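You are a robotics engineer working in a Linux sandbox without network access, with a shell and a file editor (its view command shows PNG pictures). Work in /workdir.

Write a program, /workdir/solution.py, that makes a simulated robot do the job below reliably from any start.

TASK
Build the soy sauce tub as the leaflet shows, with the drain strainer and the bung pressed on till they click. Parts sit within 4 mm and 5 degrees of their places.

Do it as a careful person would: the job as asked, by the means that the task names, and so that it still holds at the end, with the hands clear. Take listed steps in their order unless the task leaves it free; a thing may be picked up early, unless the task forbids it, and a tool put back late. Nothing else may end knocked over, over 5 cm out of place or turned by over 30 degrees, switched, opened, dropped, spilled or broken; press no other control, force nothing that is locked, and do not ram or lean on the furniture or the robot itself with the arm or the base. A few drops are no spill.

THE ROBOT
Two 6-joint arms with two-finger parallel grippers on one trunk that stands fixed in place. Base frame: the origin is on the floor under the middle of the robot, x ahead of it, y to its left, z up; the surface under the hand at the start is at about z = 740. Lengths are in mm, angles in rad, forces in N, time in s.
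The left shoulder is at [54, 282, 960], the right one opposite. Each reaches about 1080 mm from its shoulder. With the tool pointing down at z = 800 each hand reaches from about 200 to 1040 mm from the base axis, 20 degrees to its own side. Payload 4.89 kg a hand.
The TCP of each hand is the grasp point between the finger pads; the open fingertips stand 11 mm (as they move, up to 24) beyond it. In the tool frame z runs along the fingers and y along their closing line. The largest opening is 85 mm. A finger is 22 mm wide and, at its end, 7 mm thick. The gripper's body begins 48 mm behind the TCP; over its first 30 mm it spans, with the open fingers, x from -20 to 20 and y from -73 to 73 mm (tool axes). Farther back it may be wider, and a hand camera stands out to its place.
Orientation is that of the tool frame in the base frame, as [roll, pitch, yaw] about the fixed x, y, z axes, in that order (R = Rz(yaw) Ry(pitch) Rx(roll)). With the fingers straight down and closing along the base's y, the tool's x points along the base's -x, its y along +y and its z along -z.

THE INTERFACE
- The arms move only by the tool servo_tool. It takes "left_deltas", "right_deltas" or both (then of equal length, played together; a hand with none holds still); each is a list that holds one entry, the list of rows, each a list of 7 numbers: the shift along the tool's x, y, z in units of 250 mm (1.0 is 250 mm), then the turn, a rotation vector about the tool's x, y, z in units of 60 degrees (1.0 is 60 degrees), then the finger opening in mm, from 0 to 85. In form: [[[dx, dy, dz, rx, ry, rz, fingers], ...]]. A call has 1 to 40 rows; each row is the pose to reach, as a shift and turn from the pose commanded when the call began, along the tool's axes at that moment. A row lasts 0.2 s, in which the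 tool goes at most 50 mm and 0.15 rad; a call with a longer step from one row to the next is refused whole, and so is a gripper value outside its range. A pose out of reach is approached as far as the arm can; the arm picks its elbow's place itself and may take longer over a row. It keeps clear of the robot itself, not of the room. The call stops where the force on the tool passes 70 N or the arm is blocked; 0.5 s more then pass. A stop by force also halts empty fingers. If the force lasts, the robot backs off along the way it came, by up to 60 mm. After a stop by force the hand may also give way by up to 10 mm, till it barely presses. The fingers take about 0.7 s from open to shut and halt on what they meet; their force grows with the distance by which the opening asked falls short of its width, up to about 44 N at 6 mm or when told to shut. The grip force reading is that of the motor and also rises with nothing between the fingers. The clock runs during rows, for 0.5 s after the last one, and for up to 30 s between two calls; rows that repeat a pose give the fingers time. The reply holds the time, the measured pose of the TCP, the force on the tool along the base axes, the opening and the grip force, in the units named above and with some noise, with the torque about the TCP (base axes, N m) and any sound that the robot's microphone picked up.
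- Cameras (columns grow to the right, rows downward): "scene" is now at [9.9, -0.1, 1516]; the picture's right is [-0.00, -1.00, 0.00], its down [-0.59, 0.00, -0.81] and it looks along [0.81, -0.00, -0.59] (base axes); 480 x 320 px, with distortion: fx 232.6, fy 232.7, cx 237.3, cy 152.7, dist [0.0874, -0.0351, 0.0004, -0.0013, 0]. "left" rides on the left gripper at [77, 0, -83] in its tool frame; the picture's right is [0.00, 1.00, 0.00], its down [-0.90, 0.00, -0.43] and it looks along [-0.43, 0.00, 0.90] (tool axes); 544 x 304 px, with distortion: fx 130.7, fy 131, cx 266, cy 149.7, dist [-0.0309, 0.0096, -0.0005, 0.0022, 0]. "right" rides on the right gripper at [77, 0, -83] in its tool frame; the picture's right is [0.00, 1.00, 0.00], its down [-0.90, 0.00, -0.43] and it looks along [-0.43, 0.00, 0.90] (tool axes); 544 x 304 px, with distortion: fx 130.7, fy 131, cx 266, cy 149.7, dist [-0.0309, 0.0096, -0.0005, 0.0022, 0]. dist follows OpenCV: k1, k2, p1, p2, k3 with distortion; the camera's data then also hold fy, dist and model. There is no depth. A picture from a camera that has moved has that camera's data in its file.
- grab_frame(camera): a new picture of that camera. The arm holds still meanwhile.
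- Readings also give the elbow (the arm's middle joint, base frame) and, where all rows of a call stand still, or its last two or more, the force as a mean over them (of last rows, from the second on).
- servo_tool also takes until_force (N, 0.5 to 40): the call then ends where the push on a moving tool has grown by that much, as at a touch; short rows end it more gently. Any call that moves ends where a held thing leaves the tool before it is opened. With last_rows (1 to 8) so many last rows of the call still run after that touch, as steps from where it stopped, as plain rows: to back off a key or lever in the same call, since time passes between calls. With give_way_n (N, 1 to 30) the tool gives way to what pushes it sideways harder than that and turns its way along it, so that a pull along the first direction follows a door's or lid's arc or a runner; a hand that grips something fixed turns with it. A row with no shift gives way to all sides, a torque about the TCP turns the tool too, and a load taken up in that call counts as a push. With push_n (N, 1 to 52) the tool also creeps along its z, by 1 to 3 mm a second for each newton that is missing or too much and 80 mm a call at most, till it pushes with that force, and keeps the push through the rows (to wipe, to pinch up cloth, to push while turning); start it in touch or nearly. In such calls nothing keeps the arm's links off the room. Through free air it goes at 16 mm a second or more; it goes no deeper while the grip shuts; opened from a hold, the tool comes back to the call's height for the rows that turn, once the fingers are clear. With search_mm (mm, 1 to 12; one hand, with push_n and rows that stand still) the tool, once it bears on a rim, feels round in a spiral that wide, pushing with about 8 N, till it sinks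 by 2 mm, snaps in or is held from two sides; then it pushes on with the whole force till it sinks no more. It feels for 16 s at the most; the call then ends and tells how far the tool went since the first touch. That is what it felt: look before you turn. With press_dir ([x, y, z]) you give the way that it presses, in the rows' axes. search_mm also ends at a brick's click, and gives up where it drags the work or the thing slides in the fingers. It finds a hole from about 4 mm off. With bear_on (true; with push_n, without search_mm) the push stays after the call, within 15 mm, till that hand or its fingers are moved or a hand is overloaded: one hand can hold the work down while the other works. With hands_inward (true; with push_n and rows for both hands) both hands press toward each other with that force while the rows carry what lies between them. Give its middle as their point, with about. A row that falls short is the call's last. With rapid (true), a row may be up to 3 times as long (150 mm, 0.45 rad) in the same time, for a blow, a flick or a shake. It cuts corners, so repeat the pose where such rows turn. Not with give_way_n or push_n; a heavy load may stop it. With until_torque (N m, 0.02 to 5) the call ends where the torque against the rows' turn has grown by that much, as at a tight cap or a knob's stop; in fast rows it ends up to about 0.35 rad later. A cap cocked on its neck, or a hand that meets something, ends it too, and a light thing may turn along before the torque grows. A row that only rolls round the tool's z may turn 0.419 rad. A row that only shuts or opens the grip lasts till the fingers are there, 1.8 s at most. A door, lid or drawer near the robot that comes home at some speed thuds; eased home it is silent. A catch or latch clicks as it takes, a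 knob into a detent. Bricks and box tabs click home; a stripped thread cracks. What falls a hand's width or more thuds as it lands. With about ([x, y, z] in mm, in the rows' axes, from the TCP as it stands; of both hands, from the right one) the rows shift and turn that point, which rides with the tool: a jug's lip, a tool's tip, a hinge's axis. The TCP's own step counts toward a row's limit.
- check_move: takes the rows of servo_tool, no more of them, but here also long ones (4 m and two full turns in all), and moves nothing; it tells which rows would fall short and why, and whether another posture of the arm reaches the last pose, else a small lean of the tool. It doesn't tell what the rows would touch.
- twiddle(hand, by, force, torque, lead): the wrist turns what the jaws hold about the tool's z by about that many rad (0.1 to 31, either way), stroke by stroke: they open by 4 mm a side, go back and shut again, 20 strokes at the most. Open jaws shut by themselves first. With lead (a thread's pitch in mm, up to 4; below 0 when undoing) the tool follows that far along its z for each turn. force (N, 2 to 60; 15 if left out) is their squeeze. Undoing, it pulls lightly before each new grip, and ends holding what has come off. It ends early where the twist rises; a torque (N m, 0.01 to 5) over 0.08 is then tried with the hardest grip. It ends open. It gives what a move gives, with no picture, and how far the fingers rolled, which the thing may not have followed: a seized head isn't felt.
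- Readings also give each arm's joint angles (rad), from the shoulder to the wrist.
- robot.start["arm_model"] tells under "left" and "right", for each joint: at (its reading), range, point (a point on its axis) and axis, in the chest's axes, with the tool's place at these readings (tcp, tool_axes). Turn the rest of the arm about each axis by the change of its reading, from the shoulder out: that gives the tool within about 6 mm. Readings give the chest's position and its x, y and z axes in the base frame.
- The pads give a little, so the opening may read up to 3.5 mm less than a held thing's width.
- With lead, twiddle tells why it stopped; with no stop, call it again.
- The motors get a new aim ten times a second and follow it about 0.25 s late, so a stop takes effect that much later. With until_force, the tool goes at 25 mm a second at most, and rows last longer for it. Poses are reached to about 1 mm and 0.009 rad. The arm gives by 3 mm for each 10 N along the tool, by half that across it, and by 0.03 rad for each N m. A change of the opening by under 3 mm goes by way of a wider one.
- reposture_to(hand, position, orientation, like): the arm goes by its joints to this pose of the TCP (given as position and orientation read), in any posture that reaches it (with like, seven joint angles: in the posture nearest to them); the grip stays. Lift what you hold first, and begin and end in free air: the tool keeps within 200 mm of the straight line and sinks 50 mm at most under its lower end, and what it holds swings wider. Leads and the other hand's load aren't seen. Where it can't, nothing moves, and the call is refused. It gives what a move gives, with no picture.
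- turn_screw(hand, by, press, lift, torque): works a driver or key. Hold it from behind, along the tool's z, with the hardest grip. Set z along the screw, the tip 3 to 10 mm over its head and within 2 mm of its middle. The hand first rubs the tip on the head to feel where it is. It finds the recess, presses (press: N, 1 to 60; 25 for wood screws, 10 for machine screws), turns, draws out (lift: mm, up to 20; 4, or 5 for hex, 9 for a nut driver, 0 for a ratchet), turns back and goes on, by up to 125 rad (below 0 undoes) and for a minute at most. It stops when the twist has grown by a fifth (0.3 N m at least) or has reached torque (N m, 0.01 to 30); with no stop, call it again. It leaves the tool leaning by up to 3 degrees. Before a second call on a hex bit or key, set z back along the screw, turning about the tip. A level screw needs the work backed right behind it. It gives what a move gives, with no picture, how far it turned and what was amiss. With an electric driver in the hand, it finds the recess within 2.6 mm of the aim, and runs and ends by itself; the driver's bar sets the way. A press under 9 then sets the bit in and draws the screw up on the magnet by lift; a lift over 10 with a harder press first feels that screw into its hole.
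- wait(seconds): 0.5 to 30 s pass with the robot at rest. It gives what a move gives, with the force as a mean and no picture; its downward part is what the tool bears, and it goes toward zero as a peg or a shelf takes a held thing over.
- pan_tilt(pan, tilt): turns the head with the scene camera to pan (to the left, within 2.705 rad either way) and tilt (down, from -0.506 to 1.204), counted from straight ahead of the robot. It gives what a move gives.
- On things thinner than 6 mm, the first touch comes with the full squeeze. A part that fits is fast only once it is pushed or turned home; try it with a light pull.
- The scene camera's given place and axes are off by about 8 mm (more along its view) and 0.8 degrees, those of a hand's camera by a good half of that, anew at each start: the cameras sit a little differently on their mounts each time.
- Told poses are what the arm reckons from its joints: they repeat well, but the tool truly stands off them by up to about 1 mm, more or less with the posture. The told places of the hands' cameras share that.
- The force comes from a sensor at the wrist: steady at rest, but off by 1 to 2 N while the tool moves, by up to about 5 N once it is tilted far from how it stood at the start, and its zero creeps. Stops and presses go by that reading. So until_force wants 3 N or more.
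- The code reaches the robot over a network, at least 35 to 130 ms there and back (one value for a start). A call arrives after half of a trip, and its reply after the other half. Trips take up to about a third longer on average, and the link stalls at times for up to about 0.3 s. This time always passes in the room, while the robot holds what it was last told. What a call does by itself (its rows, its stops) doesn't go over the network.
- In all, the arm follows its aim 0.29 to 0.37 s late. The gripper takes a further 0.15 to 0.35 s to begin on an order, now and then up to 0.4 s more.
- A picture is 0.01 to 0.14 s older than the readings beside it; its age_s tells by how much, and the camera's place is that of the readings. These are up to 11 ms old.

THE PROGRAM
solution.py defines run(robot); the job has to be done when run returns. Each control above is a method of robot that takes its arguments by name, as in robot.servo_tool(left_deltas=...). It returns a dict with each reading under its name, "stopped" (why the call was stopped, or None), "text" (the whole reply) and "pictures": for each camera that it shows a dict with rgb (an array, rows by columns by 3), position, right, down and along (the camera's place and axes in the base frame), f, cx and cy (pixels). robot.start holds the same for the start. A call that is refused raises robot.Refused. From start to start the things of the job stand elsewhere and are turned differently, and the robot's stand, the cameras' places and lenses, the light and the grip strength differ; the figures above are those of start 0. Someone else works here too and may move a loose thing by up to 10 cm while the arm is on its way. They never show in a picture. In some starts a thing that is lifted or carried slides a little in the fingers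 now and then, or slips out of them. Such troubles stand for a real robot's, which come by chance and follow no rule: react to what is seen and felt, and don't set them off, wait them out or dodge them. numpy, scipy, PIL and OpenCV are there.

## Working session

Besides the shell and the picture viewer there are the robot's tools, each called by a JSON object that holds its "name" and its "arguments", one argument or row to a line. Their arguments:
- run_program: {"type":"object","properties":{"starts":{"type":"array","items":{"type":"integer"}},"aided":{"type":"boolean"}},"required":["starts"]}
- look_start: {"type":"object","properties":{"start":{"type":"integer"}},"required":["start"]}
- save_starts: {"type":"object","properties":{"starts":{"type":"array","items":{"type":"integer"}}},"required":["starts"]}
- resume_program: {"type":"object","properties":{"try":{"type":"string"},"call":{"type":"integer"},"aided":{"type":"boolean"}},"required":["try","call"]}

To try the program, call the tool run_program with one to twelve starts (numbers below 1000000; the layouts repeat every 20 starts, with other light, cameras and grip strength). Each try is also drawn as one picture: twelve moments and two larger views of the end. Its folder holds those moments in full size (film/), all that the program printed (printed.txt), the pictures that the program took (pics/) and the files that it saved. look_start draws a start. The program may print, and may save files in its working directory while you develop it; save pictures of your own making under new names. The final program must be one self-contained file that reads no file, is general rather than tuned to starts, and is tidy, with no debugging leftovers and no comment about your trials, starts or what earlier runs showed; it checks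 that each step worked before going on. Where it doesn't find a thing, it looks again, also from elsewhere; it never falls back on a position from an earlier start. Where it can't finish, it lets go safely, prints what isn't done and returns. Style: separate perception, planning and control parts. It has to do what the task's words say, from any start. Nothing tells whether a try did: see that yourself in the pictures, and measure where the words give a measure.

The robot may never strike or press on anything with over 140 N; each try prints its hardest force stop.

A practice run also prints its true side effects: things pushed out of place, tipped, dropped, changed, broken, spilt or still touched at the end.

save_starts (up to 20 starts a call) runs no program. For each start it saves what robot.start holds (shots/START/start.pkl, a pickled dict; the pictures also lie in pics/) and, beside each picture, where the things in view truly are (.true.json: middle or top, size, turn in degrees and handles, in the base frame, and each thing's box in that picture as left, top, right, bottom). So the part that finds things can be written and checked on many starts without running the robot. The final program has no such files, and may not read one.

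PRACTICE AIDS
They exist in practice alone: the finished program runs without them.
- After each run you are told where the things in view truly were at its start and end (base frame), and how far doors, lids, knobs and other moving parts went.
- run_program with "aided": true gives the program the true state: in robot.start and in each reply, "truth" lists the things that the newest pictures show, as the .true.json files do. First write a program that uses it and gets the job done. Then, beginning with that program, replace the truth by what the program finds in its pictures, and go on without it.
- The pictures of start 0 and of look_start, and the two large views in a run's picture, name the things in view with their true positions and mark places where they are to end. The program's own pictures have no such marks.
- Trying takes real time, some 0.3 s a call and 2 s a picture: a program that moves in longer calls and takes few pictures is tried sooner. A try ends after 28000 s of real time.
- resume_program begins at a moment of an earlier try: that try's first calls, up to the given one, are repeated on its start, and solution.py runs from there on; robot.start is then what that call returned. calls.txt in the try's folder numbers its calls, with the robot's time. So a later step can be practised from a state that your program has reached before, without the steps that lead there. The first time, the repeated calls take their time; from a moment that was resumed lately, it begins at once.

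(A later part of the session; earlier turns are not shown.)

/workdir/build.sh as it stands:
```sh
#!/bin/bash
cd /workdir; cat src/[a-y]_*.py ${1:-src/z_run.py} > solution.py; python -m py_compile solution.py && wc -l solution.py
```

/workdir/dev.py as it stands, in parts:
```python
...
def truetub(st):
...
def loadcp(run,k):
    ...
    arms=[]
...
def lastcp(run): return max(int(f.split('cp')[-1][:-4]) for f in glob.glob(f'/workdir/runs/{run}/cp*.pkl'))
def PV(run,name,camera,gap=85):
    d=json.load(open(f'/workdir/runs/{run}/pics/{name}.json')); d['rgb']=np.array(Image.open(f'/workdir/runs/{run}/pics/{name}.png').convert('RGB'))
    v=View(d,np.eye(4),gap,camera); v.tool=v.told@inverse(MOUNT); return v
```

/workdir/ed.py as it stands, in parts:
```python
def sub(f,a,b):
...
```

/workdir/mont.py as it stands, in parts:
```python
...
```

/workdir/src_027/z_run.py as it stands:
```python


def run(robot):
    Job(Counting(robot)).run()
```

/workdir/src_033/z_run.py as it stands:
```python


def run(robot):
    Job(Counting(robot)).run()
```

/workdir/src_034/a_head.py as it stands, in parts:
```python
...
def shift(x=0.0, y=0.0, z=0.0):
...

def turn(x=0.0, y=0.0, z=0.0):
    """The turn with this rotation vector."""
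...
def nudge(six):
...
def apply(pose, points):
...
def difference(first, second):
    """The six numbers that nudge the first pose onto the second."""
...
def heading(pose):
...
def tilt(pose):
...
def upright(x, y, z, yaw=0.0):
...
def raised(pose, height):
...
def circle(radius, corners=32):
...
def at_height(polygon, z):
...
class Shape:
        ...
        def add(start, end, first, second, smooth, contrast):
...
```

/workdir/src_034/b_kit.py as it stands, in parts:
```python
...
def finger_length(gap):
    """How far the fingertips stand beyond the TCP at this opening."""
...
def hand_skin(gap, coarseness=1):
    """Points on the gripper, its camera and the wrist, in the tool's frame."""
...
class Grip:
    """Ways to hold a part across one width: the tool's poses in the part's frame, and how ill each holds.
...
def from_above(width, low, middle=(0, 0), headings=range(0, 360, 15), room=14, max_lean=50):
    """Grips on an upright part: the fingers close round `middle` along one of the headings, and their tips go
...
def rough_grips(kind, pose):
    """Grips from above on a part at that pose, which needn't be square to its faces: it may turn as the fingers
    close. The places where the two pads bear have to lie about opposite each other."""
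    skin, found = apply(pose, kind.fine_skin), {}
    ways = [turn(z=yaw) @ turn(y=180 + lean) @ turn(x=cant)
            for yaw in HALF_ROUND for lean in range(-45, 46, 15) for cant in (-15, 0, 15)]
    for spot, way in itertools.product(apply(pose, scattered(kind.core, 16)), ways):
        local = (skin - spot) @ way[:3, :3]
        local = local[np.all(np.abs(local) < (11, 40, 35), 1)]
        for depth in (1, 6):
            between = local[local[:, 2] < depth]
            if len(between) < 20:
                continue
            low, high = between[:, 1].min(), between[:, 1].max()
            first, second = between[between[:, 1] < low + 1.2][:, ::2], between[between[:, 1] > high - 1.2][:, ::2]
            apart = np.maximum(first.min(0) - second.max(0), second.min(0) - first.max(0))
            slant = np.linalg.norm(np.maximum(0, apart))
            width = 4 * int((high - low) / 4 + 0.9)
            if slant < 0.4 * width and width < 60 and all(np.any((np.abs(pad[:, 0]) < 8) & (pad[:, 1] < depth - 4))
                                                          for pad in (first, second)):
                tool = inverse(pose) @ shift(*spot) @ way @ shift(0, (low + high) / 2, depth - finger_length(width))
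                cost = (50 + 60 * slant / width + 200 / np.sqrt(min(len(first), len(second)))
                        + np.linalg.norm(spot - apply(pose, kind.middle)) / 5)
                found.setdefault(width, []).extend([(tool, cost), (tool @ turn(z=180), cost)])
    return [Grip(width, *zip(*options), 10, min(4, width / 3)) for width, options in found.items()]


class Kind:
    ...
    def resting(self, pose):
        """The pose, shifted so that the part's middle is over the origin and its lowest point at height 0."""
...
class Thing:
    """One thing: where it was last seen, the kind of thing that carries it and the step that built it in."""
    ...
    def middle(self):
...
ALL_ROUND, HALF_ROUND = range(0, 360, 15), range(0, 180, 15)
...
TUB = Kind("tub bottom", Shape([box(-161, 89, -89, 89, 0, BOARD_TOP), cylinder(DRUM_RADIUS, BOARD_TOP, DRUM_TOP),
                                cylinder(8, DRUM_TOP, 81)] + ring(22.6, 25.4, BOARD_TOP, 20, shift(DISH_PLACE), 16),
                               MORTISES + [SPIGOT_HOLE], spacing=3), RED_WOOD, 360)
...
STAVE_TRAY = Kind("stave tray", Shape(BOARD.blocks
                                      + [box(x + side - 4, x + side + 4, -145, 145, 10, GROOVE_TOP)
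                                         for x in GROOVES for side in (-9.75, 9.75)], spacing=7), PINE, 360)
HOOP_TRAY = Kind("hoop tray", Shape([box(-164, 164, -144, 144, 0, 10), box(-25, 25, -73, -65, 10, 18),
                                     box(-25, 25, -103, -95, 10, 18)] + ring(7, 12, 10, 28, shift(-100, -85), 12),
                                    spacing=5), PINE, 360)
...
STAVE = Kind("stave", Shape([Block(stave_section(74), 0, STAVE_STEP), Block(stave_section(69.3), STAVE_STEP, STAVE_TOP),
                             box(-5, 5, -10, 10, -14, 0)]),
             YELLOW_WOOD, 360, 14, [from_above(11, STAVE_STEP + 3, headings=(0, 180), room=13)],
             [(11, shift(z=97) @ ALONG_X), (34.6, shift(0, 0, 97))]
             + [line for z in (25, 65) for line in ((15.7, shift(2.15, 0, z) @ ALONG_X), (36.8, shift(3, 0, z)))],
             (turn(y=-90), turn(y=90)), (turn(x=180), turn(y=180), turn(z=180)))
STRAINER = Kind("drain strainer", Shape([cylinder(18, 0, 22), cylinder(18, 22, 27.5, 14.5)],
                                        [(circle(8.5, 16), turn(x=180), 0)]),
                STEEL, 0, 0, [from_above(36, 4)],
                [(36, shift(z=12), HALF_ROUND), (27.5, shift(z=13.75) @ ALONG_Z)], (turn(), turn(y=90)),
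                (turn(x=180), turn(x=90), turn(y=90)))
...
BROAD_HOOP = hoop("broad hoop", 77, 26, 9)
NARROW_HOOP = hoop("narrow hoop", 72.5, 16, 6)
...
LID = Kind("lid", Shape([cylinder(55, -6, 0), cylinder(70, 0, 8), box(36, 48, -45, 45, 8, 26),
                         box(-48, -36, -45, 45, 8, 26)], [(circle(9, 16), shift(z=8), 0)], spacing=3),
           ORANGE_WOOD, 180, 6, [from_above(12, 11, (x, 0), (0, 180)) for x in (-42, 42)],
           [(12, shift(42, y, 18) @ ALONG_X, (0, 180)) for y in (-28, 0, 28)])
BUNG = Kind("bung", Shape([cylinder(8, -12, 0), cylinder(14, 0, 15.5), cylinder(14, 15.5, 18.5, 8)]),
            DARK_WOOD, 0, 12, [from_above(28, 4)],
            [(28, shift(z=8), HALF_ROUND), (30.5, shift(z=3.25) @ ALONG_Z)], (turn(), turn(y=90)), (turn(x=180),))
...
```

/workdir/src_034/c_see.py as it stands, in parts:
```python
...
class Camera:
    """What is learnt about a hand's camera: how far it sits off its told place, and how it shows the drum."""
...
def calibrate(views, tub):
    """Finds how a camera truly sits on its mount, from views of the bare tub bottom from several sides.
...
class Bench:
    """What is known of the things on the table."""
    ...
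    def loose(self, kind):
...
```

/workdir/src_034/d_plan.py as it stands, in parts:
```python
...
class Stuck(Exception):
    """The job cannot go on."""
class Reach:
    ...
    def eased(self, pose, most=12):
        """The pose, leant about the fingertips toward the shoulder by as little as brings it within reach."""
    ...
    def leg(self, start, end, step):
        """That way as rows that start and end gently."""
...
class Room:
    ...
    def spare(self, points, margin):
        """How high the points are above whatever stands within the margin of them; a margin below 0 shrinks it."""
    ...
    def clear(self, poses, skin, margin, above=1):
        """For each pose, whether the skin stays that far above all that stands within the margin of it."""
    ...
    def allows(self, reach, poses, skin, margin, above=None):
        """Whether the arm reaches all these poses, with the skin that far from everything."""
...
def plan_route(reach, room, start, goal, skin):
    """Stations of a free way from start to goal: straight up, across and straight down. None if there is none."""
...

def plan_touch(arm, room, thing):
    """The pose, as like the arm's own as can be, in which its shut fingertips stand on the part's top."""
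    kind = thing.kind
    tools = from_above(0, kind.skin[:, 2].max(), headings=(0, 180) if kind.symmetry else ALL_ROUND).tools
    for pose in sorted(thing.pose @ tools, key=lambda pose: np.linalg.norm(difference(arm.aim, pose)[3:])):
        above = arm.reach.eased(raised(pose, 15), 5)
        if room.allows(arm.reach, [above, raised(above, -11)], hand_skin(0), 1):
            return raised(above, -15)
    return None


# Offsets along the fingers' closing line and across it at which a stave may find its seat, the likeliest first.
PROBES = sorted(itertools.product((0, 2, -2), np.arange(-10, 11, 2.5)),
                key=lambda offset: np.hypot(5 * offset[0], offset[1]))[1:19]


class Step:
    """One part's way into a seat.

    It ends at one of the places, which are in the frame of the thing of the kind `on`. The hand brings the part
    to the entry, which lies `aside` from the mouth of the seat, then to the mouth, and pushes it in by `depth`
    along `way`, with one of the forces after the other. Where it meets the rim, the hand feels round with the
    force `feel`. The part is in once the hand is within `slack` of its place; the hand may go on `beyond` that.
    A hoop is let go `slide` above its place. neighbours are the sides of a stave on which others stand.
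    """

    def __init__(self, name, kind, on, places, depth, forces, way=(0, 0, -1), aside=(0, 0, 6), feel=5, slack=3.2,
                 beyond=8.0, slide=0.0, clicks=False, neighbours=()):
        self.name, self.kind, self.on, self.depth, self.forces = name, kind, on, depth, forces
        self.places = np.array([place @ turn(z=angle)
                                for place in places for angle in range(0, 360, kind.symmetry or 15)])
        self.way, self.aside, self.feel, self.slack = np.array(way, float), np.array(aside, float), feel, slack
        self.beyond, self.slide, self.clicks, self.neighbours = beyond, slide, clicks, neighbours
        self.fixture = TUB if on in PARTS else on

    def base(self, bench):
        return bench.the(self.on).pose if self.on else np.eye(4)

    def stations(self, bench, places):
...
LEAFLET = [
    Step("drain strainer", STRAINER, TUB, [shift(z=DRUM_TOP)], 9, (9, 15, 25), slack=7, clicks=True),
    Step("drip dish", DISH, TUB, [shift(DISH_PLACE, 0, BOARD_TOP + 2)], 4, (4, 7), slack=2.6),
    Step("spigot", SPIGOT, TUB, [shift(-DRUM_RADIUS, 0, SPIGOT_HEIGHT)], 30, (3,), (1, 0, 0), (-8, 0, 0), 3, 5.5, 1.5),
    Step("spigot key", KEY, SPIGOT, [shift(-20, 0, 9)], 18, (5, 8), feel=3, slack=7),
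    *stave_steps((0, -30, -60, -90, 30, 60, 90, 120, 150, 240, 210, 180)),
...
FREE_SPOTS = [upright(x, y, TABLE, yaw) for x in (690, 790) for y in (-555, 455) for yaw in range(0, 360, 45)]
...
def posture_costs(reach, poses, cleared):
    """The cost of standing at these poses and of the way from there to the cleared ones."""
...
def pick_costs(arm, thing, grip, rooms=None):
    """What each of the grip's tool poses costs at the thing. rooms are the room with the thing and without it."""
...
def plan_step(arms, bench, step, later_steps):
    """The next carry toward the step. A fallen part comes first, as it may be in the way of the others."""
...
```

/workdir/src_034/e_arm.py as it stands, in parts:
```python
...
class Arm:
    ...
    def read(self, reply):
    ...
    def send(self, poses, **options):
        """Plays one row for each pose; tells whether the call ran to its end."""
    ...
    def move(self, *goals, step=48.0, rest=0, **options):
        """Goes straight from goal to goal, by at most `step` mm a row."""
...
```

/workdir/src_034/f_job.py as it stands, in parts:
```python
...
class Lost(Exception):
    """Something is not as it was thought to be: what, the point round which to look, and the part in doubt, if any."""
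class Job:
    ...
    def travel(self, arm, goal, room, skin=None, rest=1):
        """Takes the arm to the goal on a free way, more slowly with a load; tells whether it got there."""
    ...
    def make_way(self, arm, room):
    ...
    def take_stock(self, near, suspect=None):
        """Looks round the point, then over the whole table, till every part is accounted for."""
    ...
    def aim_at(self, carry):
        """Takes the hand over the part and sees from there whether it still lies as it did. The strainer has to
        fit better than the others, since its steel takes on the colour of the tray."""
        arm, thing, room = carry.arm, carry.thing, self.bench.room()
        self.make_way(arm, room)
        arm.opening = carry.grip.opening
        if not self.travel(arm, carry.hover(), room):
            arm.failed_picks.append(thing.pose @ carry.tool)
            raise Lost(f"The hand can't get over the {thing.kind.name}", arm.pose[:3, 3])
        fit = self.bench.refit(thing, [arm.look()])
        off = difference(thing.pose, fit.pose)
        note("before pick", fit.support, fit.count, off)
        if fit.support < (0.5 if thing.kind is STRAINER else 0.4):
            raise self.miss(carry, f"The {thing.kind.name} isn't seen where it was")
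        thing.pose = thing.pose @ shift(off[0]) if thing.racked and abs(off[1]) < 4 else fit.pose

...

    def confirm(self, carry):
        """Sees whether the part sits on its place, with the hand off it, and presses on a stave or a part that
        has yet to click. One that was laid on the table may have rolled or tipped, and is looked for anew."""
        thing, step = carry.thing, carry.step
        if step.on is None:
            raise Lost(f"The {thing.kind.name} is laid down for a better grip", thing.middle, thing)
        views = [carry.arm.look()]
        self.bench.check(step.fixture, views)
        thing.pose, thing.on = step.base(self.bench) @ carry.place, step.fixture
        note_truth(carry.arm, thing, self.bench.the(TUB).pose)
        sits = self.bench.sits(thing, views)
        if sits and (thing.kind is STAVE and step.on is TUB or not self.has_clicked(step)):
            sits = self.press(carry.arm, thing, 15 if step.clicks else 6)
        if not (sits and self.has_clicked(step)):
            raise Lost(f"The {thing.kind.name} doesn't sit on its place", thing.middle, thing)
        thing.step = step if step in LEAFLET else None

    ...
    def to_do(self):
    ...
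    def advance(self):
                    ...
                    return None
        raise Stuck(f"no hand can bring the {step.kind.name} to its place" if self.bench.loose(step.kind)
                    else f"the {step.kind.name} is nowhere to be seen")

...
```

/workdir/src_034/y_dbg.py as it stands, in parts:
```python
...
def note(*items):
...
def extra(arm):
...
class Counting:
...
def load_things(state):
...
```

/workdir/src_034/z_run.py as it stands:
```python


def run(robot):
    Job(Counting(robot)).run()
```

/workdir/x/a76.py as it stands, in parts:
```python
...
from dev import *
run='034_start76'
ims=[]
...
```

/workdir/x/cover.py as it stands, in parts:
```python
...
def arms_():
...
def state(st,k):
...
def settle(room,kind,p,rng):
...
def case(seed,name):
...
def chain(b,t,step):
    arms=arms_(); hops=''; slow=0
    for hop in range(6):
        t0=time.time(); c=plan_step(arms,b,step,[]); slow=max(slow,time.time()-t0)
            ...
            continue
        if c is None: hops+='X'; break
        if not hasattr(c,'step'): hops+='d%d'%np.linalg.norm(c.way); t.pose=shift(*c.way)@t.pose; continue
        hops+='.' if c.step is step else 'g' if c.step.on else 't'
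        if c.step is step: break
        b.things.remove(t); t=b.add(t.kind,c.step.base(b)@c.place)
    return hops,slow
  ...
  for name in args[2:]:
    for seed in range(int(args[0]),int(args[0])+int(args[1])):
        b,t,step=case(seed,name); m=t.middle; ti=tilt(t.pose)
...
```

```bash
cd /workdir && python - <<'E'
from ed import sub
sub('d_plan.py','''def plan_touch(arm, room, thing):
    """The pose, as like the arm's own as can be, in which its shut fingertips stand on the part's top."""
    kind = thing.kind
    tools = from_above(0, kind.skin[:, 2].max(), headings=(0, 180) if kind.symmetry else ALL_ROUND).tools
    for pose in sorted(thing.pose @ tools, key=lambda pose: np.linalg.norm(difference(arm.aim, pose)[3:])):
        above = arm.reach.eased(raised(pose, 15), 5)
        if room.allows(arm.reach, [above, raised(above, -11)], hand_skin(0), 1):
            return raised(above, -15)
    return None
''','''def plan_touch(arm, room, thing):
    """The pose, as like the arm's own as can be, in which its shut fingertips stand on the part's top."""
    kind = thing.kind
    tools = from_above(0, kind.skin[:, 2].max(), headings=(0, 180) if kind.symmetry else ALL_ROUND).tools
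    for pose in sorted(thing.pose @ tools, key=lambda pose: np.linalg.norm(difference(arm.aim, pose)[3:])):
        above = arm.reach.eased(raised(pose, 15), 5)
        if room.allows(arm.reach, [above, raised(above, -11)], hand_skin(0), 1):
            return raised(above, -15)
    return None


def plan_drag(arms, bench, thing):
    """How shut fingertips can draw a part to where there is more space round it: the arm, its pose on the part's
    top and the way. None if there is nothing to gain."""
    room, others, skin = bench.room(), bench.room(thing), apply(thing.pose, thing.kind.skin)

    def gain(way):
        space = [np.mean(others.spare(skin + way, margin) > -margin / 2) for margin in (6, 10, 14, 25, 45, 70)]
        return sum(space) - np.linalg.norm(way) / 300

    def is_free(way):
        return others.spare(skin + np.linspace((0, 0, 0), way, 20)[:, None], -2).min() > min(sunk, 0) - 2

    sunk, stay = others.spare(skin, -2).min(), gain(np.zeros(3))
    ways = np.vstack([at_height(circle(length, 24), 0) for length in (8, 12, 16, 22, 30, 45, 65, 90, 120)])
    ways = sorted((way for way in ways if gain(way) > stay + 0.05 and is_free(way)), key=gain, reverse=True)
    top = thing.middle[2] - room.spare(thing.middle, 3)
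    touches = shift(*thing.middle[:2], top) @ from_above(0, 0, max_lean=40).tools
    touches = touches[room.clear(shift(z=4) @ touches, hand_skin(0), 2)]
    for way, arm in itertools.product(ways[:40], sorted(arms, key=lambda arm: -arm.reach.sign * thing.middle[1])):
        costs = posture_costs(arm.reach, touches, shift(*way) @ touches)
        for touch in touches[np.argsort(costs)[:min(np.isfinite(costs).sum(), 30)]]:
            stroke = [shift(*share * way) @ touch for share in np.linspace(0, 1, 12)]
            if (others.allows(arm.reach, stroke, hand_skin(0), 2, 0)
                    and plan_route(arm.reach, room, arm.aim, raised(touch, 15), hand_skin(0))):
                return arm, touch, way
    return None
''')
sub('f_job.py','''        """Takes the hand over the part and sees from there whether it still lies as it did. The strainer has to
        fit better than the others, since its steel takes on the colour of the tray."""
''','''        """Takes the hand over the part and sees from there whether it still lies as it did. A part that has been
        moved a little may fit its old place fairly well, so a fair fit does only after a search, or for a stave."""
''')
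sub('f_job.py','''        if fit.support < (0.5 if thing.kind is STRAINER else 0.4):
''','''        searched_for = any(other.kind is thing.kind for other in self.bench.missed)
        if fit.support < (0.4 if searched_for or thing.kind is STAVE else 0.6):
''')
sub('f_job.py','''    def confirm(self, carry):
''','''    def drag(self, thing):
        """Draws a part that no grip gets at out of its tight place, if that can be done; it is then looked for anew."""
        room, plan = self.bench.room(), plan_drag(self.arms, self.bench, thing)
        if plan is None:
            return
        arm, touch, way = plan
        note("== DRAG", arm.side, thing.middle, way, 180 - tilt(touch))
        self.make_way(arm, room)
        arm.opening = 0
        if self.travel(arm, raised(touch, 15), room):
            if not arm.move(raised(touch, -12), step=5, rest=1, until_force=4):
                note("touched", arm.pose[:3, 3] - touch[:3, 3], arm.force)
                stroke = [arm.aim] * 4 + list(arm.reach.leg(arm.aim, shift(*way) @ arm.aim, 4))
                arm.send(stroke + stroke[-1:], push_n=5, press_dir=(-arm.aim[2, :3]).tolist())
                note("dragged", arm.pose[:3, 3] - touch[:3, 3], arm.force, extra(arm))
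            arm.move(raised(arm.aim, 30), step=15)
        raise Lost(f"The {thing.kind.name} lay too tight for a grip and is drawn aside", thing.middle + way, thing)

    def confirm(self, carry):
''')
sub('f_job.py','''        raise Stuck(f"no hand can bring''','''        for thing in self.bench.loose(step.kind):
            self.drag(thing)
        raise Stuck(f"no hand can bring''')
E
python - <<'E'
s=open('/workdir/x/cover.py').read()
s=s.replace("""        if c is None: hops+='X'; break
        if not hasattr(c,'step'): hops+='d%d'%np.linalg.norm(c.way); t.pose=shift(*c.way)@t.pose; continue
""","""        if c is None:
            t0=time.time(); d=plan_drag(arms,b,t); slow=max(slow,time.time()-t0)
            if d is None: hops+='X'; break
            hops+='d(%d,%d;%d)'%(*d[2][:2],180-tilt(d[1])); t.pose=settle(b.room(t),t.kind,shift(*d[2])@t.pose,np.random.default_rng(0)); continue
""").replace("range(6):","range(8):").replace("for seed in range(int(args[0]),int(args[0])+int(args[1])):","for seed in (range(int(args[0]),int(args[0])+int(args[1])) if ',' not in args[1] else eval(args[1])):")
s+="""
if args and args[0]=='rail':
  for x in (850.5,852,856,860,865,872,880):
   for face in (-90,90):
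    b=state(16,15); t=b.loose(STAVE)[0]; t.pose=shift(x,256,750)@STAVE.resting(turn(z=90)@turn(y=face)); b.things.remove(t); t=b.add(STAVE,t.pose)
    print(x,face,chain(b,t,LEAFLET[15]),flush=True)
"""
open('/workdir/x/cover.py','w').write(s)
E
export OMP_NUM_THREADS=1 OPENBLAS_NUM_THREADS=1; (timeout 560 python x/cover.py 0 9,14,15,37 stave > v/c1.txt 2>&1 &  timeout 560 python x/cover.py rail > v/c2.txt 2>&1; wait); cat v/c1.txt v/c2.txt
```

```text
stave 9  6 (776,199,757) tilt 89 od(-22,-38;0)g. 5s
stave 14  2 (789,261,766) tilt 90 od(0,-65;4)tg. 3s
stave 15 12 (895,73,756) tilt 89 d(-120,0;4)d(-65,0;4)g. 3s
stave 37  2 (860,-24,827) tilt 90 toX 10s
850.5 -90 ('d(16,0;0)X', 3.2712137699127197)
850.5 90 ('d(15,4;0)tg.', 2.6991584300994873)
852 -90 ('d(12,0;0)X', 2.6727535724639893)
852 90 ('d(12,0;0)tg.', 2.657844066619873)
856 -90 ('d(8,0;0)X', 2.5722339153289795)
856 90 ('d(8,0;0)tg.', 2.6537437438964844)
860 -90 ('tg.', 1.4792697429656982)
860 90 ('tg.', 1.3338778018951416)
865 -90 ('tg.', 1.4623656272888184)
865 90 ('tg.', 1.2731447219848633)
872 -90 ('tg.', 1.4117529392242432)
872 90 ('tg.', 1.2717554569244385)
880 -90 ('d(-13,7;0)tg.', 2.4620821475982666)
880 90 ('d(-16,0;0)tg.', 2.513352155685425)
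```

```bash
cd /workdir && cat > x/dbg1.py <<'E'
import sys; sys.argv=['x']; exec(open('/workdir/x/cover.py').read())
b=state(16,15); t=b.loose(STAVE)[0]; t.pose=shift(852,256,750)@STAVE.resting(turn(z=90)@turn(y=-90)); b.things.remove(t); t=b.add(STAVE,t.pose)
p0=shift(12,0,0)@t.pose; p=settle(b.room(t),t.kind,p0,np.random.default_rng(0)); print(difference(p0,p),apply(p,STAVE.middle))
arms=arms_()
for name,pose in (('exact',p0),('settled',p)):
    t.pose=pose; rooms=(b.room(),b.room(t))
    print(name,[(g.width,int(np.isfinite(pick_costs(arms[1],t,g,rooms)).sum())) for g in STAVE.all_grips+rough_grips(STAVE,pose)])
rng=np.random.default_rng(1)
for x in (860,863,866,869,872):
  out=''
  for yaw in (-6,-3,0,3,6):
    t.pose=shift(x,256,750)@turn(z=yaw)@STAVE.resting(turn(z=90)@turn(y=-90))@nudge(rng.normal(0,(.3,.3,.3,.5,.5,1)))
    out+=' '+('+' if plan_step(arms,b,LEAFLET[15],[]) else '-')
  print(x,out)
E
python x/dbg1.py
```

```text
[0. 0. 0. 0. 0. 0.] [864.  256.  757.8]
exact [(11, 0), (11, 0), (34.6, 0), (15.7, 0), (36.8, 0), (15.7, 0), (36.8, 0), (48, 0), (44, 0), (52, 0), (56, 0), (40, 0), (32, 0), (36, 0), (24, 0), (20, 0)]
settled [(11, 0), (11, 0), (34.6, 0), (15.7, 0), (36.8, 0), (15.7, 0), (36.8, 0), (48, 0), (44, 0), (52, 0), (56, 0), (40, 0), (32, 0), (36, 0), (24, 0), (20, 0)]
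860  - - - - -
863  + - - + -
866  + + - - +
869  - + - + -
872  + - + - -
```

```bash
cd /workdir && python - <<'E'
from ed import sub
sub('b_kit.py','''    return [Grip(width, *zip(*options), 10, min(4, width / 3)) for width, options in found.items()]
''','''    return [Grip(width, tools, np.add(costs, penalty), room, min(4, width / 3)) for width, options in found.items()
            for tools, costs in [zip(*options)] for room, penalty in ((10, 0), (4, 30))]
''')
sub('d_plan.py','(8, 12, 16, 22, 30, 45, 65, 90, 120)','(4, 8, 12, 16, 22, 30, 45, 65, 90, 120)')
E
sed -i 's/for x in (860,863,866,869,872):/for x in (857,860,863,866,869,872,875):/' x/dbg1.py
cat > x/dbg2.py <<'E'
import sys; sys.argv=['x']; exec(open('/workdir/x/cover.py').read())
b,t,step=case(37,'stave'); arms=arms_(); c=plan_step(arms,b,step,[]); print(c.arm.side,c.grip.width,c.place[:3,3],tilt(c.place),heading(c.place), apply(c.place,STAVE.middle))
b.things.remove(t); t=b.add(t.kind,c.step.base(b)@c.place)
for spot in FREE_SPOTS[::2]:
  for rest in STAVE.rests:
    b=state(5,15); t=b.loose(STAVE)[0]; t.pose=spot@rest; t.on=None
    print(spot[:2,3],round(heading(spot)),chain(b,t,LEAFLET[15])[0],end='; ',flush=True)
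E
export OMP_NUM_THREADS=1 OPENBLAS_NUM_THREADS=1; (timeout 560 python x/dbg1.py > v/c1.txt 2>&1 &  timeout 560 python x/dbg2.py > v/c2.txt 2>&1; wait); cat v/c1.txt v/c2.txt
```

```text
[0. 0. 0. 0. 0. 0.] [864.  256.  757.8]
exact [(11, 0), (11, 0), (34.6, 0), (15.7, 0), (36.8, 0), (15.7, 0), (36.8, 0), (48, 0), (48, 0), (44, 0), (44, 0), (52, 0), (52, 0), (56, 0), (56, 0), (40, 0), (40, 140), (32, 0), (32, 0), (36, 0), (36, 14), (24, 0), (24, 0), (20, 0), (20, 0)]
settled [(11, 0), (11, 0), (34.6, 0), (15.7, 0), (36.8, 0), (15.7, 0), (36.8, 0), (48, 0), (48, 0), (44, 0), (44, 0), (52, 0), (52, 0), (56, 0), (56, 0), (40, 0), (40, 140), (32, 0), (32, 0), (36, 0), (36, 14), (24, 0), (24, 0), (20, 0), (20, 0)]
857  - + - - -
860  + + + + +
863  + + + + +
866  + + + + +
869  + + + + +
872  + + + + +
875  - - - + -
right 36 [ 642.7 -563.1  754.3] 90.00420119475426 97.88405316582467 [ 690. -555.  756.]
[ 690. -555.] 0 g.; [ 690. -555.] 0 g.; [ 690. -555.] 90 g.; [ 690. -555.] 90 g.; [ 690. -555.] 180 g.; [ 690. -555.] 180 g.; [ 690. -555.] -90 g.; [ 690. -555.] -90 g.; [690. 455.] 0 g.; [690. 455.] 0 g.; [690. 455.] 90 g.; [690. 455.] 90 g.; [690. 455.] 180 g.; [690. 455.] 180 g.; [690. 455.] -90 tg.; [690. 455.] -90 g.; [ 790. -555.] 0 g.; [ 790. -555.] 0 g.; [ 790. -555.] 90 g.; [ 790. -555.] 90 g.; [ 790. -555.] 180 g.; [ 790. -555.] 180 g.; [ 790. -555.] -90 g.; [ 790. -555.] -90 g.; [790. 455.] 0 g.; [790. 455.] 0 g.; [790. 455.] 90 g.; [790. 455.] 90 g.; [790. 455.] 180 g.; [790. 455.] 180 g.; [790. 455.] -90 tg.; [790. 455.] -90 g.; 
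```

```bash
cd /workdir && cat > x/dbg2.py <<'E'
import sys; sys.argv=['x']; exec(open('/workdir/x/cover.py').read())
b,t,step=case(37,'stave'); arms=arms_(); c=plan_step(arms,b,step,[]); print(c.place.round(2))
p=c.place
for st in (5,0):
    b=state(st,15); t=b.loose(STAVE)[0]; t.pose=p; t.on=None
    print(chain(b,t,LEAFLET[15]))
t.pose=p
for arm in arms: print([(g.width,int(np.isfinite(pick_costs(arm,t,g,(b.room(),b.room(t)))).sum())) for g in STAVE.all_grips])
E
python x/dbg2.py
```

```text
[[  -0.1    0.1    1.   642.7]
 [   0.7   -0.7    0.1 -563.1]
 [   0.7    0.7   -0.   754.3]
 [   0.     0.     0.     1. ]]
('X', 0.49634361267089844)
('X', 0.5006999969482422)
[(11, 0), (11, 0), (34.6, 0), (15.7, 2), (36.8, 0), (15.7, 2), (36.8, 0)]
[(11, 0), (11, 0), (34.6, 0), (15.7, 0), (36.8, 0), (15.7, 0), (36.8, 0)]
```

```bash
cd /workdir && ls runs/034_start76/pics | grep png | head -20 | tr '\n' ' ' && cat > x/cp76.py <<'E'
import sys; sys.path.insert(0,'/workdir')
from dev import *
run='034_start76'
names=sorted(f[:-4] for f in os.listdir(f'/workdir/runs/{run}/pics') if f.endswith('png') and not f.startswith('000'))
R=[n for n in names if 'right' in n][3:7]; L=[n for n in names if 'left' in n][4:8]; cams=[]
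for ns in (R,L):
    c=Camera(); f=calibrate([PV(run,n,c) for n in ns],truetub(76)); print(ns,f.support,c.mount_error,f.pose[:3,3]); cams.append(vars(c))
tub=upright(*f.pose[:2,3],740,heading(f.pose)); b=Bench()
b.things=[Thing(TUB,tub),Thing(STAVE_TRAY,upright(788,235,740)),Thing(HOOP_TRAY,upright(788,-325,740))]
for step in LEAFLET[:15]:
    t=Thing(step.kind,step.base(b)@step.places[0],TUB); t.step=step; b.things.append(t)
b.add(BROAD_HOOP,upright(871,-263,750)); b.add(NARROW_HOOP,upright(701,-263,750)); b.add(LID,upright(698.6,294.8,757)); b.add(BUNG,upright(663,165,763))
name=lambda k:k and k.name
pickle.dump(dict(calls=344,sounds=[],things=[(t.kind.name,t.pose,name(t.on),t.step and LEAFLET.index(t.step)) for t in b.things],cams=cams),open('/workdir/x/cp76.pkl','wb'))
E
python x/cp76.py; cat > x/res76.py <<'E'


def restore(job):
    state = pickle.load(open("/workdir/x/cp76.pkl", "rb"))
    job.bench.things, CALLS[0] = load_things(state), state["calls"]
    for arm, camera in zip(job.arms, state["cams"]):
        vars(arm.camera).update(camera)
    job.parked.add(job.arms[0])
    job.take_stock(np.array([850, 250, 760.]))
    return True


def run(robot):
    job = Job(Counting(robot))
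    plain = job.advance

    def advance():
        if len(job.to_do()) < 5:
            raise Stuck("enough")
        plain()

    job.advance = advance
    job.run()
E
./build.sh x/res76.py
```

```text
000_left.png 000_right.png 000_scene.png 003_right.png 006_right.png 008_right.png 011_right.png 013_right.png 016_right.png 018_right.png 022_left.png 024_left.png 027_left.png 029_left.png 031_left.png 034_left.png 036_left.png 039_left.png 043_right.png 050_right.png ['011_right', '013_right', '016_right', '018_right'] 0.9973958333333334 [-4.24  2.14 -1.57  0.11  0.27 -0.36] [834.46 -36.75 740.42]
['031_left', '034_left', '036_left', '039_left'] 0.9921875 [ 2.    0.45  2.74  0.39  0.17 -0.18] [833.89 -36.32 740.08]
2282 solution.py
```

{"name": "resume_program", "arguments": {
  "try": "034_start76",
  "call": 344
}}

```text
start 76: the program ran to its end; ended at 1498 s after 393 calls; force stops 0; side effects: none; picture: runs/035_start76/film.png
truly, at the start (base frame, mm): tub bottom middle [799.0, -43.0, 780.0], turned -80.0 degrees; stave middle [820.0, 355.0, 812.0], turned -90.0 degrees; stave middle [820.0, 307.0, 812.0], turned -90.0 degrees; stave middle [820.0, 259.0, 812.0], turned -90.0 degrees; stave middle [820.0, 211.0, 812.0], turned -90.0 degrees; stave middle [820.0, 163.0, 812.0], turned -90.0 degrees; stave middle [820.0, 115.0, 812.0], turned -90.0 degrees; stave middle [915.0, 355.0, 812.0], turned -90.0 degrees; stave middle [915.0, 307.0, 812.0], turned -90.0 degrees; stave middle [915.0, 259.0, 812.0], turned -90.0 degrees; stave middle [915.0, 211.0, 812.0], turned -90.0 degrees; stave middle [915.0, 163.0, 812.0], turned -90.0 degrees; stave middle [915.0, 115.0, 812.0], turned -90.0 degrees; broad hoop middle [871.0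, -263.0, 763.0], turned -90.0 degrees; narrow hoop middle [701.0, -263.0, 758.0], turned -90.0 degrees; drip dish middle [738.0, 135.0, 757.0], turned -90.0 degrees
truly, at the end (base frame, mm): tub bottom middle [799.0, -43.0, 780.0], turned -80.0 degrees; stave middle [846.0, -101.0, 860.0], turned -169.0 degrees; stave middle [813.0, -98.0, 860.0], turned 161.0 degrees; stave middle [784.0, -79.0, 860.0], turned 130.0 degrees; stave middle [792.0, 14.0, 860.0], turned 40.0 degrees; stave middle [877.0, -87.0, 860.0], turned -139.0 degrees; stave middle [896.0, -59.0, 860.0], turned -109.0 degrees; stave middle [772.0, -15.0, 860.0], turned 71.0 degrees; stave middle [791.0, 456.0, 748.0], turned -178.0 degrees; stave middle [899.0, -25.0, 860.0], turned -80.0 degrees; stave middle [884.0, 6.0, 860.0], turned -49.0 degrees; stave middle [856.0, 25.0, 860.0], turned -19.0 degrees; stave middle [823.0, 28.0, 860.0], turned 10.0 degrees; broad hoop middle [871.0, -263.0, 763.0], turned -90.0 degrees; narrow hoop middle [701.0, -263.0, 758.0], turned -90.0 degrees; drip dish middle [713.0, -59.0, 763.0], turned -79.0 degrees
The stave lay too tight for a grip and is drawn aside; looking again.
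The stave couldn't be picked up; looking again.
The stave lay too tight for a grip and is drawn aside; looking again.
The stave couldn't be picked up; looking again.
The stave couldn't be picked up; looking again.
The stave lay too tight for a grip and is drawn aside; looking again.
The stave lay too tight for a grip and is drawn aside; looking again.
The stave lay too tight for a grip and is drawn aside; looking again.
The stave is laid down for a better grip; looking again.
Stopped: too much went wrong. Not done: stave 12, broad hoop, narrow hoop, lid, bung.
```

```bash
cd /workdir; grep -v "view\|^checkpoint\|MISSING" runs/035_start76/log.txt | sed -E 's/ +/ /g; s/\[ /[/g; s/ \]/]/g' | cut -c1-260 | head -80
```

```text
follow tub bottom [62. 71. 61.2 46.7 46.9 41.9] [-0.5 -1.9 -1.1 0. 0. 0.4]
follow stave tray [72.3 84.4 80.1 47.2 52.6 48.2] [-1.8 0.3 -0.2 0. 0. -0.1]
identify stave free 0.83 [850.9 256.5 758.7] 89.20 hints [78.2]
identify stave free 0.15 [766.5 39.8 942.6] 65.02 hints [34.3 37.8]
searched stave 0.38 [769.7 -48.2 860.4] 0.00 -171.29 3
identify stave free 0.81 [850.8 256.6 758.9] 88.84 hints [34.3]
identify stave free 0.80 [850.8 257. 756.8] 89.47 hints [0. 78.]
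searched stave 0.78 [851.1 257.1 759.2] 88.84 -153.95 3
NO PLAN stave 12
follow tub bottom [74.7 77.3 71.5 42.4 52. 45.1] [-0.1 -1.3 0.1 0. 0. -0.4]
follow stave tray [89.5 83.1 79. 49. 49.7 47.6] [0.1 -0. 0.2 0. 0. -0.]
identify stave free 0.78 [850.6 256.5 758.8] 88.77 hints [54.9 76.2]
identify stave free 0.80 [850.9 256.9 756.5] 89.03 hints [0. 79.4 79.3]
searched stave 0.79 [851.2 257.1 759.1] 88.84 -154.05 3
NO PLAN stave 12
== DRAG left [851.2 257.1 759.1] [12. 0. 0.] 0.00
touched [0.2 -0.2 -1.4] [-0.7 -0.8 1.4]
dragged [11.7 0.1 -1.4] [-1.4 -0.2 4.9] 
follow tub bottom [83.6 74.9 60.4 35.4 44.2 55.1] [-0.1 0. 1. 0. 0. 0.]
follow stave tray [87.6 80.9 48.8 76.7 51.2 46.7] [-0. 0. -0. 0. 0. -0.]
identify stave free 0.80 [861. 256.6 758.7] 89.53 hints [56.6 62.1]
identify stave free 0.77 [862.4 257.2 755.] 89.96 hints [0. 60.5 78.]
searched stave 0.78 [861.5 256.8 757.8] 89.53 -2.85 3
== a groove left [864.7 208.9] 60.00 36.80 816.80
before pick 0.93 188 [0.7 0.1 -0.6 -0.2 -1. -0.3]
STOP stopped in row 2 (left hand): the held thing left the tool; the commanded pose is now the measured one [-0.4 -1.2 1.7]
gripped 0.00 [1.6 1.2 6.5] [-0.4 -1.2 1.7]
PICK FAILED [2. 1.4 5.5] [-1. -1. -0.2]
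follow tub bottom [85.2 77.7 60.6 36.2 47.1 54.7] [-0. 0. -0. 0. 0. 0.]
follow stave tray [86.4 82.1 48.8 77.9 50.7 49.3] [0.1 -0. 0. 0. 0. -0.]
identify stave free 0.80 [850.5 254.1 758.9] 89.22 hints [71. 51.]
identify stave free 0.73 [851.3 254.7 758.8] 88.45 hints [0. 57. 78.2]
searched stave 0.70 [851.1 254.4 758.1] 89.22 -92.21 3
NO PLAN stave 12
follow tub bottom [84.1 75.2 61.4 44.3 41.9 39.9] [0. 0. 0. 0. 0. 0.]
follow stave tray [89.9 85.6 81.4 48.7 49.3 48.6] [0.2 -0. 0. 0. 0. -0.]
identify stave free 0.80 [850.7 254.1 759.] 89.55 hints [52.2 80.7]
identify stave free 0.81 [851.5 254.5 759.2] 89.06 hints [0. 81.7 81.9]
searched stave 0.74 [851. 254.4 758.1] 89.22 -92.15 3
NO PLAN stave 12
== DRAG left [851. 254.4 758.1] [12. 0. 0.] 0.00
touched [-0.4 -0.4 -0.5] [-0.1 -0.4 1.]
dragged [11.2 -0.4 -0.6] [-2.9 -0.1 5.6] 
follow tub bottom [85.9 76.6 65.6 45.7 43.2 45.5] [-0.1 0. -0. 0. 0. 0.]
follow stave tray [87. 82.4 78.4 47.9 52.5 46.9] [0. -0. -0. 0. 0. 0.]
identify stave free 0.78 [862.2 254. 758.8] 89.23 hints [63.7 63.]
identify stave free 0.89 [862.7 254.5 757.7] 90.18 hints [0. 64.4 85.7]
searched stave 0.77 [862.5 254.4 757.7] 89.23 -11.38 3
== the table left [865.9 206.6] 80.00 36.80 952.30
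before pick 0.88 201 [1. 0.2 -0. -0.2 -1.2 -0.3]
STOP stopped in row 2 (left hand): the held thing left the tool; the commanded pose is now the measured one [-0.4 -0.9 1.3]
gripped 0.00 [1.6 -0.4 5.1] [-0.4 -0.9 1.3]
PICK FAILED [1.6 -0.1 4.3] [-0.9 -1. 0.6]
follow tub bottom [83.3 74.5 65.8 38.3 45.5 45.9] [-0. -0. 0. 0. 0. -0.]
follow stave tray [88.6 84.1 80.5 51. 54.4 47.9] [0. -0. 0. 0. 0. 0.]
identify stave free 0.81 [855.7 252.3 759.] 88.89 hints [55.7 48.1]
identify stave free 0.78 [856.7 252.7 756.8] 89.31 hints [0. 50.4 83.]
searched stave 0.67 [856.2 252.6 758.1] 88.89 -50.12 3
== the table left [860. 204.8] 100.00 36.80 995.80
before pick 0.93 188 [0.7 -0.2 0.2 -0.3 -1. -0.2]
STOP stopped in row 2 (left hand): the held thing left the tool; the commanded pose is now the measured one [-0.6 -0.4 2.2]
gripped 0.00 [0.5 -0.1 4.1] [-0.6 -0.4 2.2]
PICK FAILED [0.8 -0.1 4.1] [0. -1.2 1.1]
follow tub bottom [84.7 75.8 61.3 44.3 43.8 40.8] [0. 0. -0. 0. 0. -0.]
follow stave tray [53. 64.3 80.9 50.3 52.8 48.9] [-5.6 -0. -0.3 0. 0. -0.1]
identify stave free 0.81 [843.8 252.3 758.6] 89.02 hints [55.9 52.2]
identify stave free 0.85 [844.2 252.5 757.6] 89.99 hints [0. 51.4 81.6]
searched stave 0.73 [844.4 252.5 758.4] 89.02 -152.25 3
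NO PLAN stave 12
follow tub bottom [83.4 73.3 69.6 47.3 39.2 39.5] [0. 0.1 -0. 0. 0. -0.]
follow stave tray [90.2 84.3 80.7 50.1 52. 52.3] [-0.1 0. 0.3 0. 0. 0.]
identify stave free 0.84 [843.7 252.1 758.2] 89.14 hints [60.2 82.3]
identify stave free 0.84 [844.2 252.5 757.5] 90.18 hints [0. 81.4 81.2]
searched stave 0.73 [844.4 252.5 758.3] 89.02 -152.36 3
NO PLAN stave 12
== DRAG left [844.4 252.5 758.3] [13.9 8. 0.] 0.00
touched [0. -0.7 -0.8] [0.4 -1.2 1.9]
dragged [13.3 6.9 -0.7] [-3. -2.3 6.7] 
follow tub bottom [84.8 76.1 61.9 44.7 43.4 50.5] [-0. -0.1 0. 0. 0. 0.]
follow stave tray [88. 82.2 54.3 78.1 52. 48.3] [-0. 0. 0. 0. 0. -0.]
```

```bash
cd /workdir && grep -v "view\|^checkpoint\|MISSING\|^follow tub\|^identify" runs/035_start76/log.txt | sed -E 's/ +/ /g; s/\[ /[/g; s/ \]/]/g' | cut -c1-200 | tail -n +42; cat > x/dbg3.py <<'E'
import sys; sys.path.insert(0,'/workdir')
from dev import *
for k in range(lastcp('035_start76')+1):
    b,arms=loadcp('035_start76',k); t=b.loose(STAVE)
    if not t: continue
    t=t[0]; c=plan_step(arms,b,LEAFLET[15],[])
    if c is None: print(k,t.middle,None); continue
    pick=t.pose@c.tool; tips=apply(pick,[(x,y,finger_length(c.grip.width)) for x in (-11,11) for y in (-c.grip.width/2,c.grip.width/2)])
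    print(k,t.middle,c.step.name,c.grip.width,c.grip.opening,'tips z',tips[:,2],'lean',180-tilt(pick))
E
python x/dbg3.py
```

```text
searched stave 0.73 [844.4 252.5 758.4] 89.02 -152.25 3
NO PLAN stave 12
follow stave tray [90.2 84.3 80.7 50.1 52. 52.3] [-0.1 0. 0.3 0. 0. 0.]
searched stave 0.73 [844.4 252.5 758.3] 89.02 -152.36 3
NO PLAN stave 12
== DRAG left [844.4 252.5 758.3] [13.9 8. 0.] 0.00
touched [0. -0.7 -0.8] [0.4 -1.2 1.9]
dragged [13.3 6.9 -0.7] [-3. -2.3 6.7] 
follow stave tray [88. 82.2 54.3 78.1 52. 48.3] [-0. 0. 0. 0. 0. -0.]
searched stave 0.56 [857.3 260.3 757.9] 89.42 -8.44 3
searched stave 0.59 [857.8 260.4 757.6] 89.86 -11.82 3
follow hoop tray [86.3 86.4 81.8 49.8 51.2 44.4] [-1. -0.3 0.3 0. 0. 0.]
searched stave 0.63 [844. 253.6 758.9] 89.02 -152.90 3
NO PLAN stave 12
follow stave tray [91. 84.9 81.4 52.1 52.4 52.3] [-0. -0. -0. 0. 0. -0.]
searched stave 0.59 [857.8 260.4 757.9] 88.36 -111.76 3
searched stave 0.58 [857.9 260.3 757.7] 89.87 -19.30 3
follow hoop tray [91.2 85.8 81.4 49.6 49.1 43.2] [0. 0. -0.3 0. 0. -0.]
searched stave 0.60 [844.1 253.1 759.1] 89.02 -152.97 3
NO PLAN stave 12
== DRAG left [844.1 253.1 759.1] [15.5 4.1 0.] 0.00
touched [-0.1 0.1 -1.7] [-0.8 -0.8 1.4]
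dragged [14.8 4.1 -1.6] [-3.3 -1.5 6.2] 
follow stave tray [89.4 84.4 81. 45.9 48.8 51.3] [0.1 0. 0. 0. 0. -0.]
searched stave 0.83 [872.5 264.3 757.5] 89.00 -14.61 3
NO PLAN stave 12
follow stave tray [84.4 80.2 76.5 49.7 46.5 43.8] [-0.1 0. 0. 0. 0. -0.]
searched stave 0.86 [872.5 264.2 757.5] 90.21 12.34 3
NO PLAN stave 12
== DRAG left [872.5 264.2 757.5] [-13.9 8. 0.] 0.00
touched [-0.5 0.2 0.] [-0.4 -1.3 1.9]
dragged [-12.9 7.7 0.] [1.8 -2. 4.9] 
follow stave tray [88.3 83.5 45.8 78.4 48.3 45.3] [0. 0. 0. 0. 0. -0.]
searched stave 0.84 [859.1 271.9 758.] 89.58 -7.79 3
== the table left [860.6 224.] 89.58 40 1434.00
before pick 0.84 203 [-0. 0.1 -0.1 -0.2 -0. -0.1]
gripped 37.20 [-0.1 -0.1 0.8] [-0.6 -1. 3.1]
lifted True 18.38 [-0.2 -0.7 -0.3]
in hand 0.86 [0. -1.4 -1.1 -1.2 -0.2 -0.]
mouth 4 [0.4 -0.7 -0.7] [-1.4 -0.5 0.4]
push 4 -0.60 [0.5 -0.9 -0.6] [-0.7 -0.6 1.5]
follow stave tray [93.6 88.9 85. 50.5 48.8 51.1] [0.2 -0.1 0. 0. 0. -0.]
searched stave 0.82 [790.5 455.8 747.8] 90.95 151.95 3
0 [851.1  257.14 759.23] None
1 [861.54 256.8  757.78] a groove 36.8 53 tips z [759.82 762.31 770.64 773.13] lean 29.762251403155688
2 [851.06 254.42 758.14] None
3 [862.53 254.42 757.75] the table 36.8 53 tips z [767.29 765.51 763.77 761.99] lean 9.633891840410655
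4 [856.17 252.64 758.14] the table 36.8 53 tips z [762.46 761.95 766.7  766.19] lean 11.138555584849229
5 [844.38 252.54 758.36] None
6 [843.99 253.65 758.92] None
7 [872.51 264.29 757.45] None
8 [859.08 271.95 757.98] the table 40 44 tips z [757.18 757.18 757.18 757.18] lean 8.537736562175269e-07
9 [790.48 455.82 747.8 ] a groove 36.8 53 tips z [742.76 741.7  761.99 760.92] lean 60.96311214928538
```

```bash
cd /workdir && grep -v "view\|^checkpoint\|MISSING\|^follow" runs/035_start76/log.txt | sed -E 's/ +/ /g; s/\[ /[/g; s/ \]/]/g' | cut -c1-200 | sed -n '/DRAG left \[844.4/,/DRAG left \[844.1/p'; grep -n "def identify" -A22 src/c_see.py
```

```text
== DRAG left [844.4 252.5 758.3] [13.9 8. 0.] 0.00
touched [0. -0.7 -0.8] [0.4 -1.2 1.9]
dragged [13.3 6.9 -0.7] [-3. -2.3 6.7] 
identify stave free 0.78 [857. 260.2 759.1] 89.42 hints [67.6 52.8]
identify stave free 0.81 [857.6 260.4 757.8] 89.86 hints [0. 49.3 76.1]
searched stave 0.56 [857.3 260.3 757.9] 89.42 -8.44 3
identify stave free 0.81 [857.6 260.3 757.8] 89.86 hints [67.6 49.3]
identify stave free 0.81 [857.8 260.4 757.6] 89.86 hints [0. 46.3 81.2]
searched stave 0.59 [857.8 260.4 757.6] 89.86 -11.82 3
identify stave free 0.64 [583.9 -182.2 756.3] 88.34 hints [10.9 54.4]
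identify stave free 0.36 [582.8 -234.5 749.2] 89.07 hints [14.3 69.7 18.9]
searched stave 0.63 [844. 253.6 758.9] 89.02 -152.90 3
NO PLAN stave 12
identify stave free 0.80 [857.4 259.9 758.6] 88.36 hints [63.4 57.4]
identify stave free 0.83 [857.8 260.4 757.7] 89.86 hints [0. 54.7 81.]
searched stave 0.59 [857.8 260.4 757.9] 88.36 -111.76 3
identify stave free 0.83 [857.8 260.4 757.7] 89.87 hints [63.4 54.7]
identify stave free 0.80 [857.9 260.3 757.7] 90.00 hints [0. 54.8 79.8]
searched stave 0.58 [857.9 260.3 757.7] 89.87 -19.30 3
identify stave free 0.65 [584.1 -212.5 759.8] 90.25 hints [21.8 57.]
identify stave free 0.35 [583.3 -293.1 748.9] 89.02 hints [9.8 66.7 25.6]
searched stave 0.60 [844.1 253.1 759.1] 89.02 -152.97 3
NO PLAN stave 12
== DRAG left [844.1 253.1 759.1] [15.5 4.1 0.] 0.00
664:    def identify(self, kind, views, area, hints):
665-        """The best fit of a missing part, however it lies. hints are poses in which it may well be; they and an
666-        upright pose are preferred where they fit about as well. It counts for less where a pick came to nothing."""
667-        free = Hunt(kind, views, self).best(area)
668-        if kind in HOOPS and tilt(free.pose) > 90:
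669-            free.pose = free.pose @ shift(z=2 * kind.middle[2]) @ turn(x=180)
670-        if tilt(free.pose) < 20:
671-            level = upright(*apply(free.pose, kind.middle), heading(free.pose)) @ shift(*-kind.middle)
672-            hints = hints + [raised(level, -self.room().spare(apply(level, kind.skin), -2).min())]
673-        fits = [examine(kind, pose, nearest_views(views, apply(pose, kind.middle), 4), self.solids(),
674-                        (2, 2, 0.5, 0, 0, 2)) for pose in hints]
675-        hinted = best_of(fit for fit in fits if fit.count > 40)
676-        note("identify", kind.name, "free", free.support, apply(free.pose, kind.middle), tilt(free.pose), "hints", np.array([fit.support for fit in fits]) * 100)
677-        best = hinted if hinted.support > max(free.support - 0.06, 0) else free
678-        middle = apply(best.pose, kind.middle)
679-        best.support *= 0.9 ** sum(thing.kind is kind and np.linalg.norm(thing.middle - middle) < 12
680-                                   for thing in self.missed)
681-        return best
682-
683-    def add(self, kind, pose):
684-        """Notes a loose part, and the tray that it lies on. A stave that stands in a groove is in line with it."""
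685-        thing = Thing(kind, pose)
686-        for tray in map(self.the, TRAYS):
```

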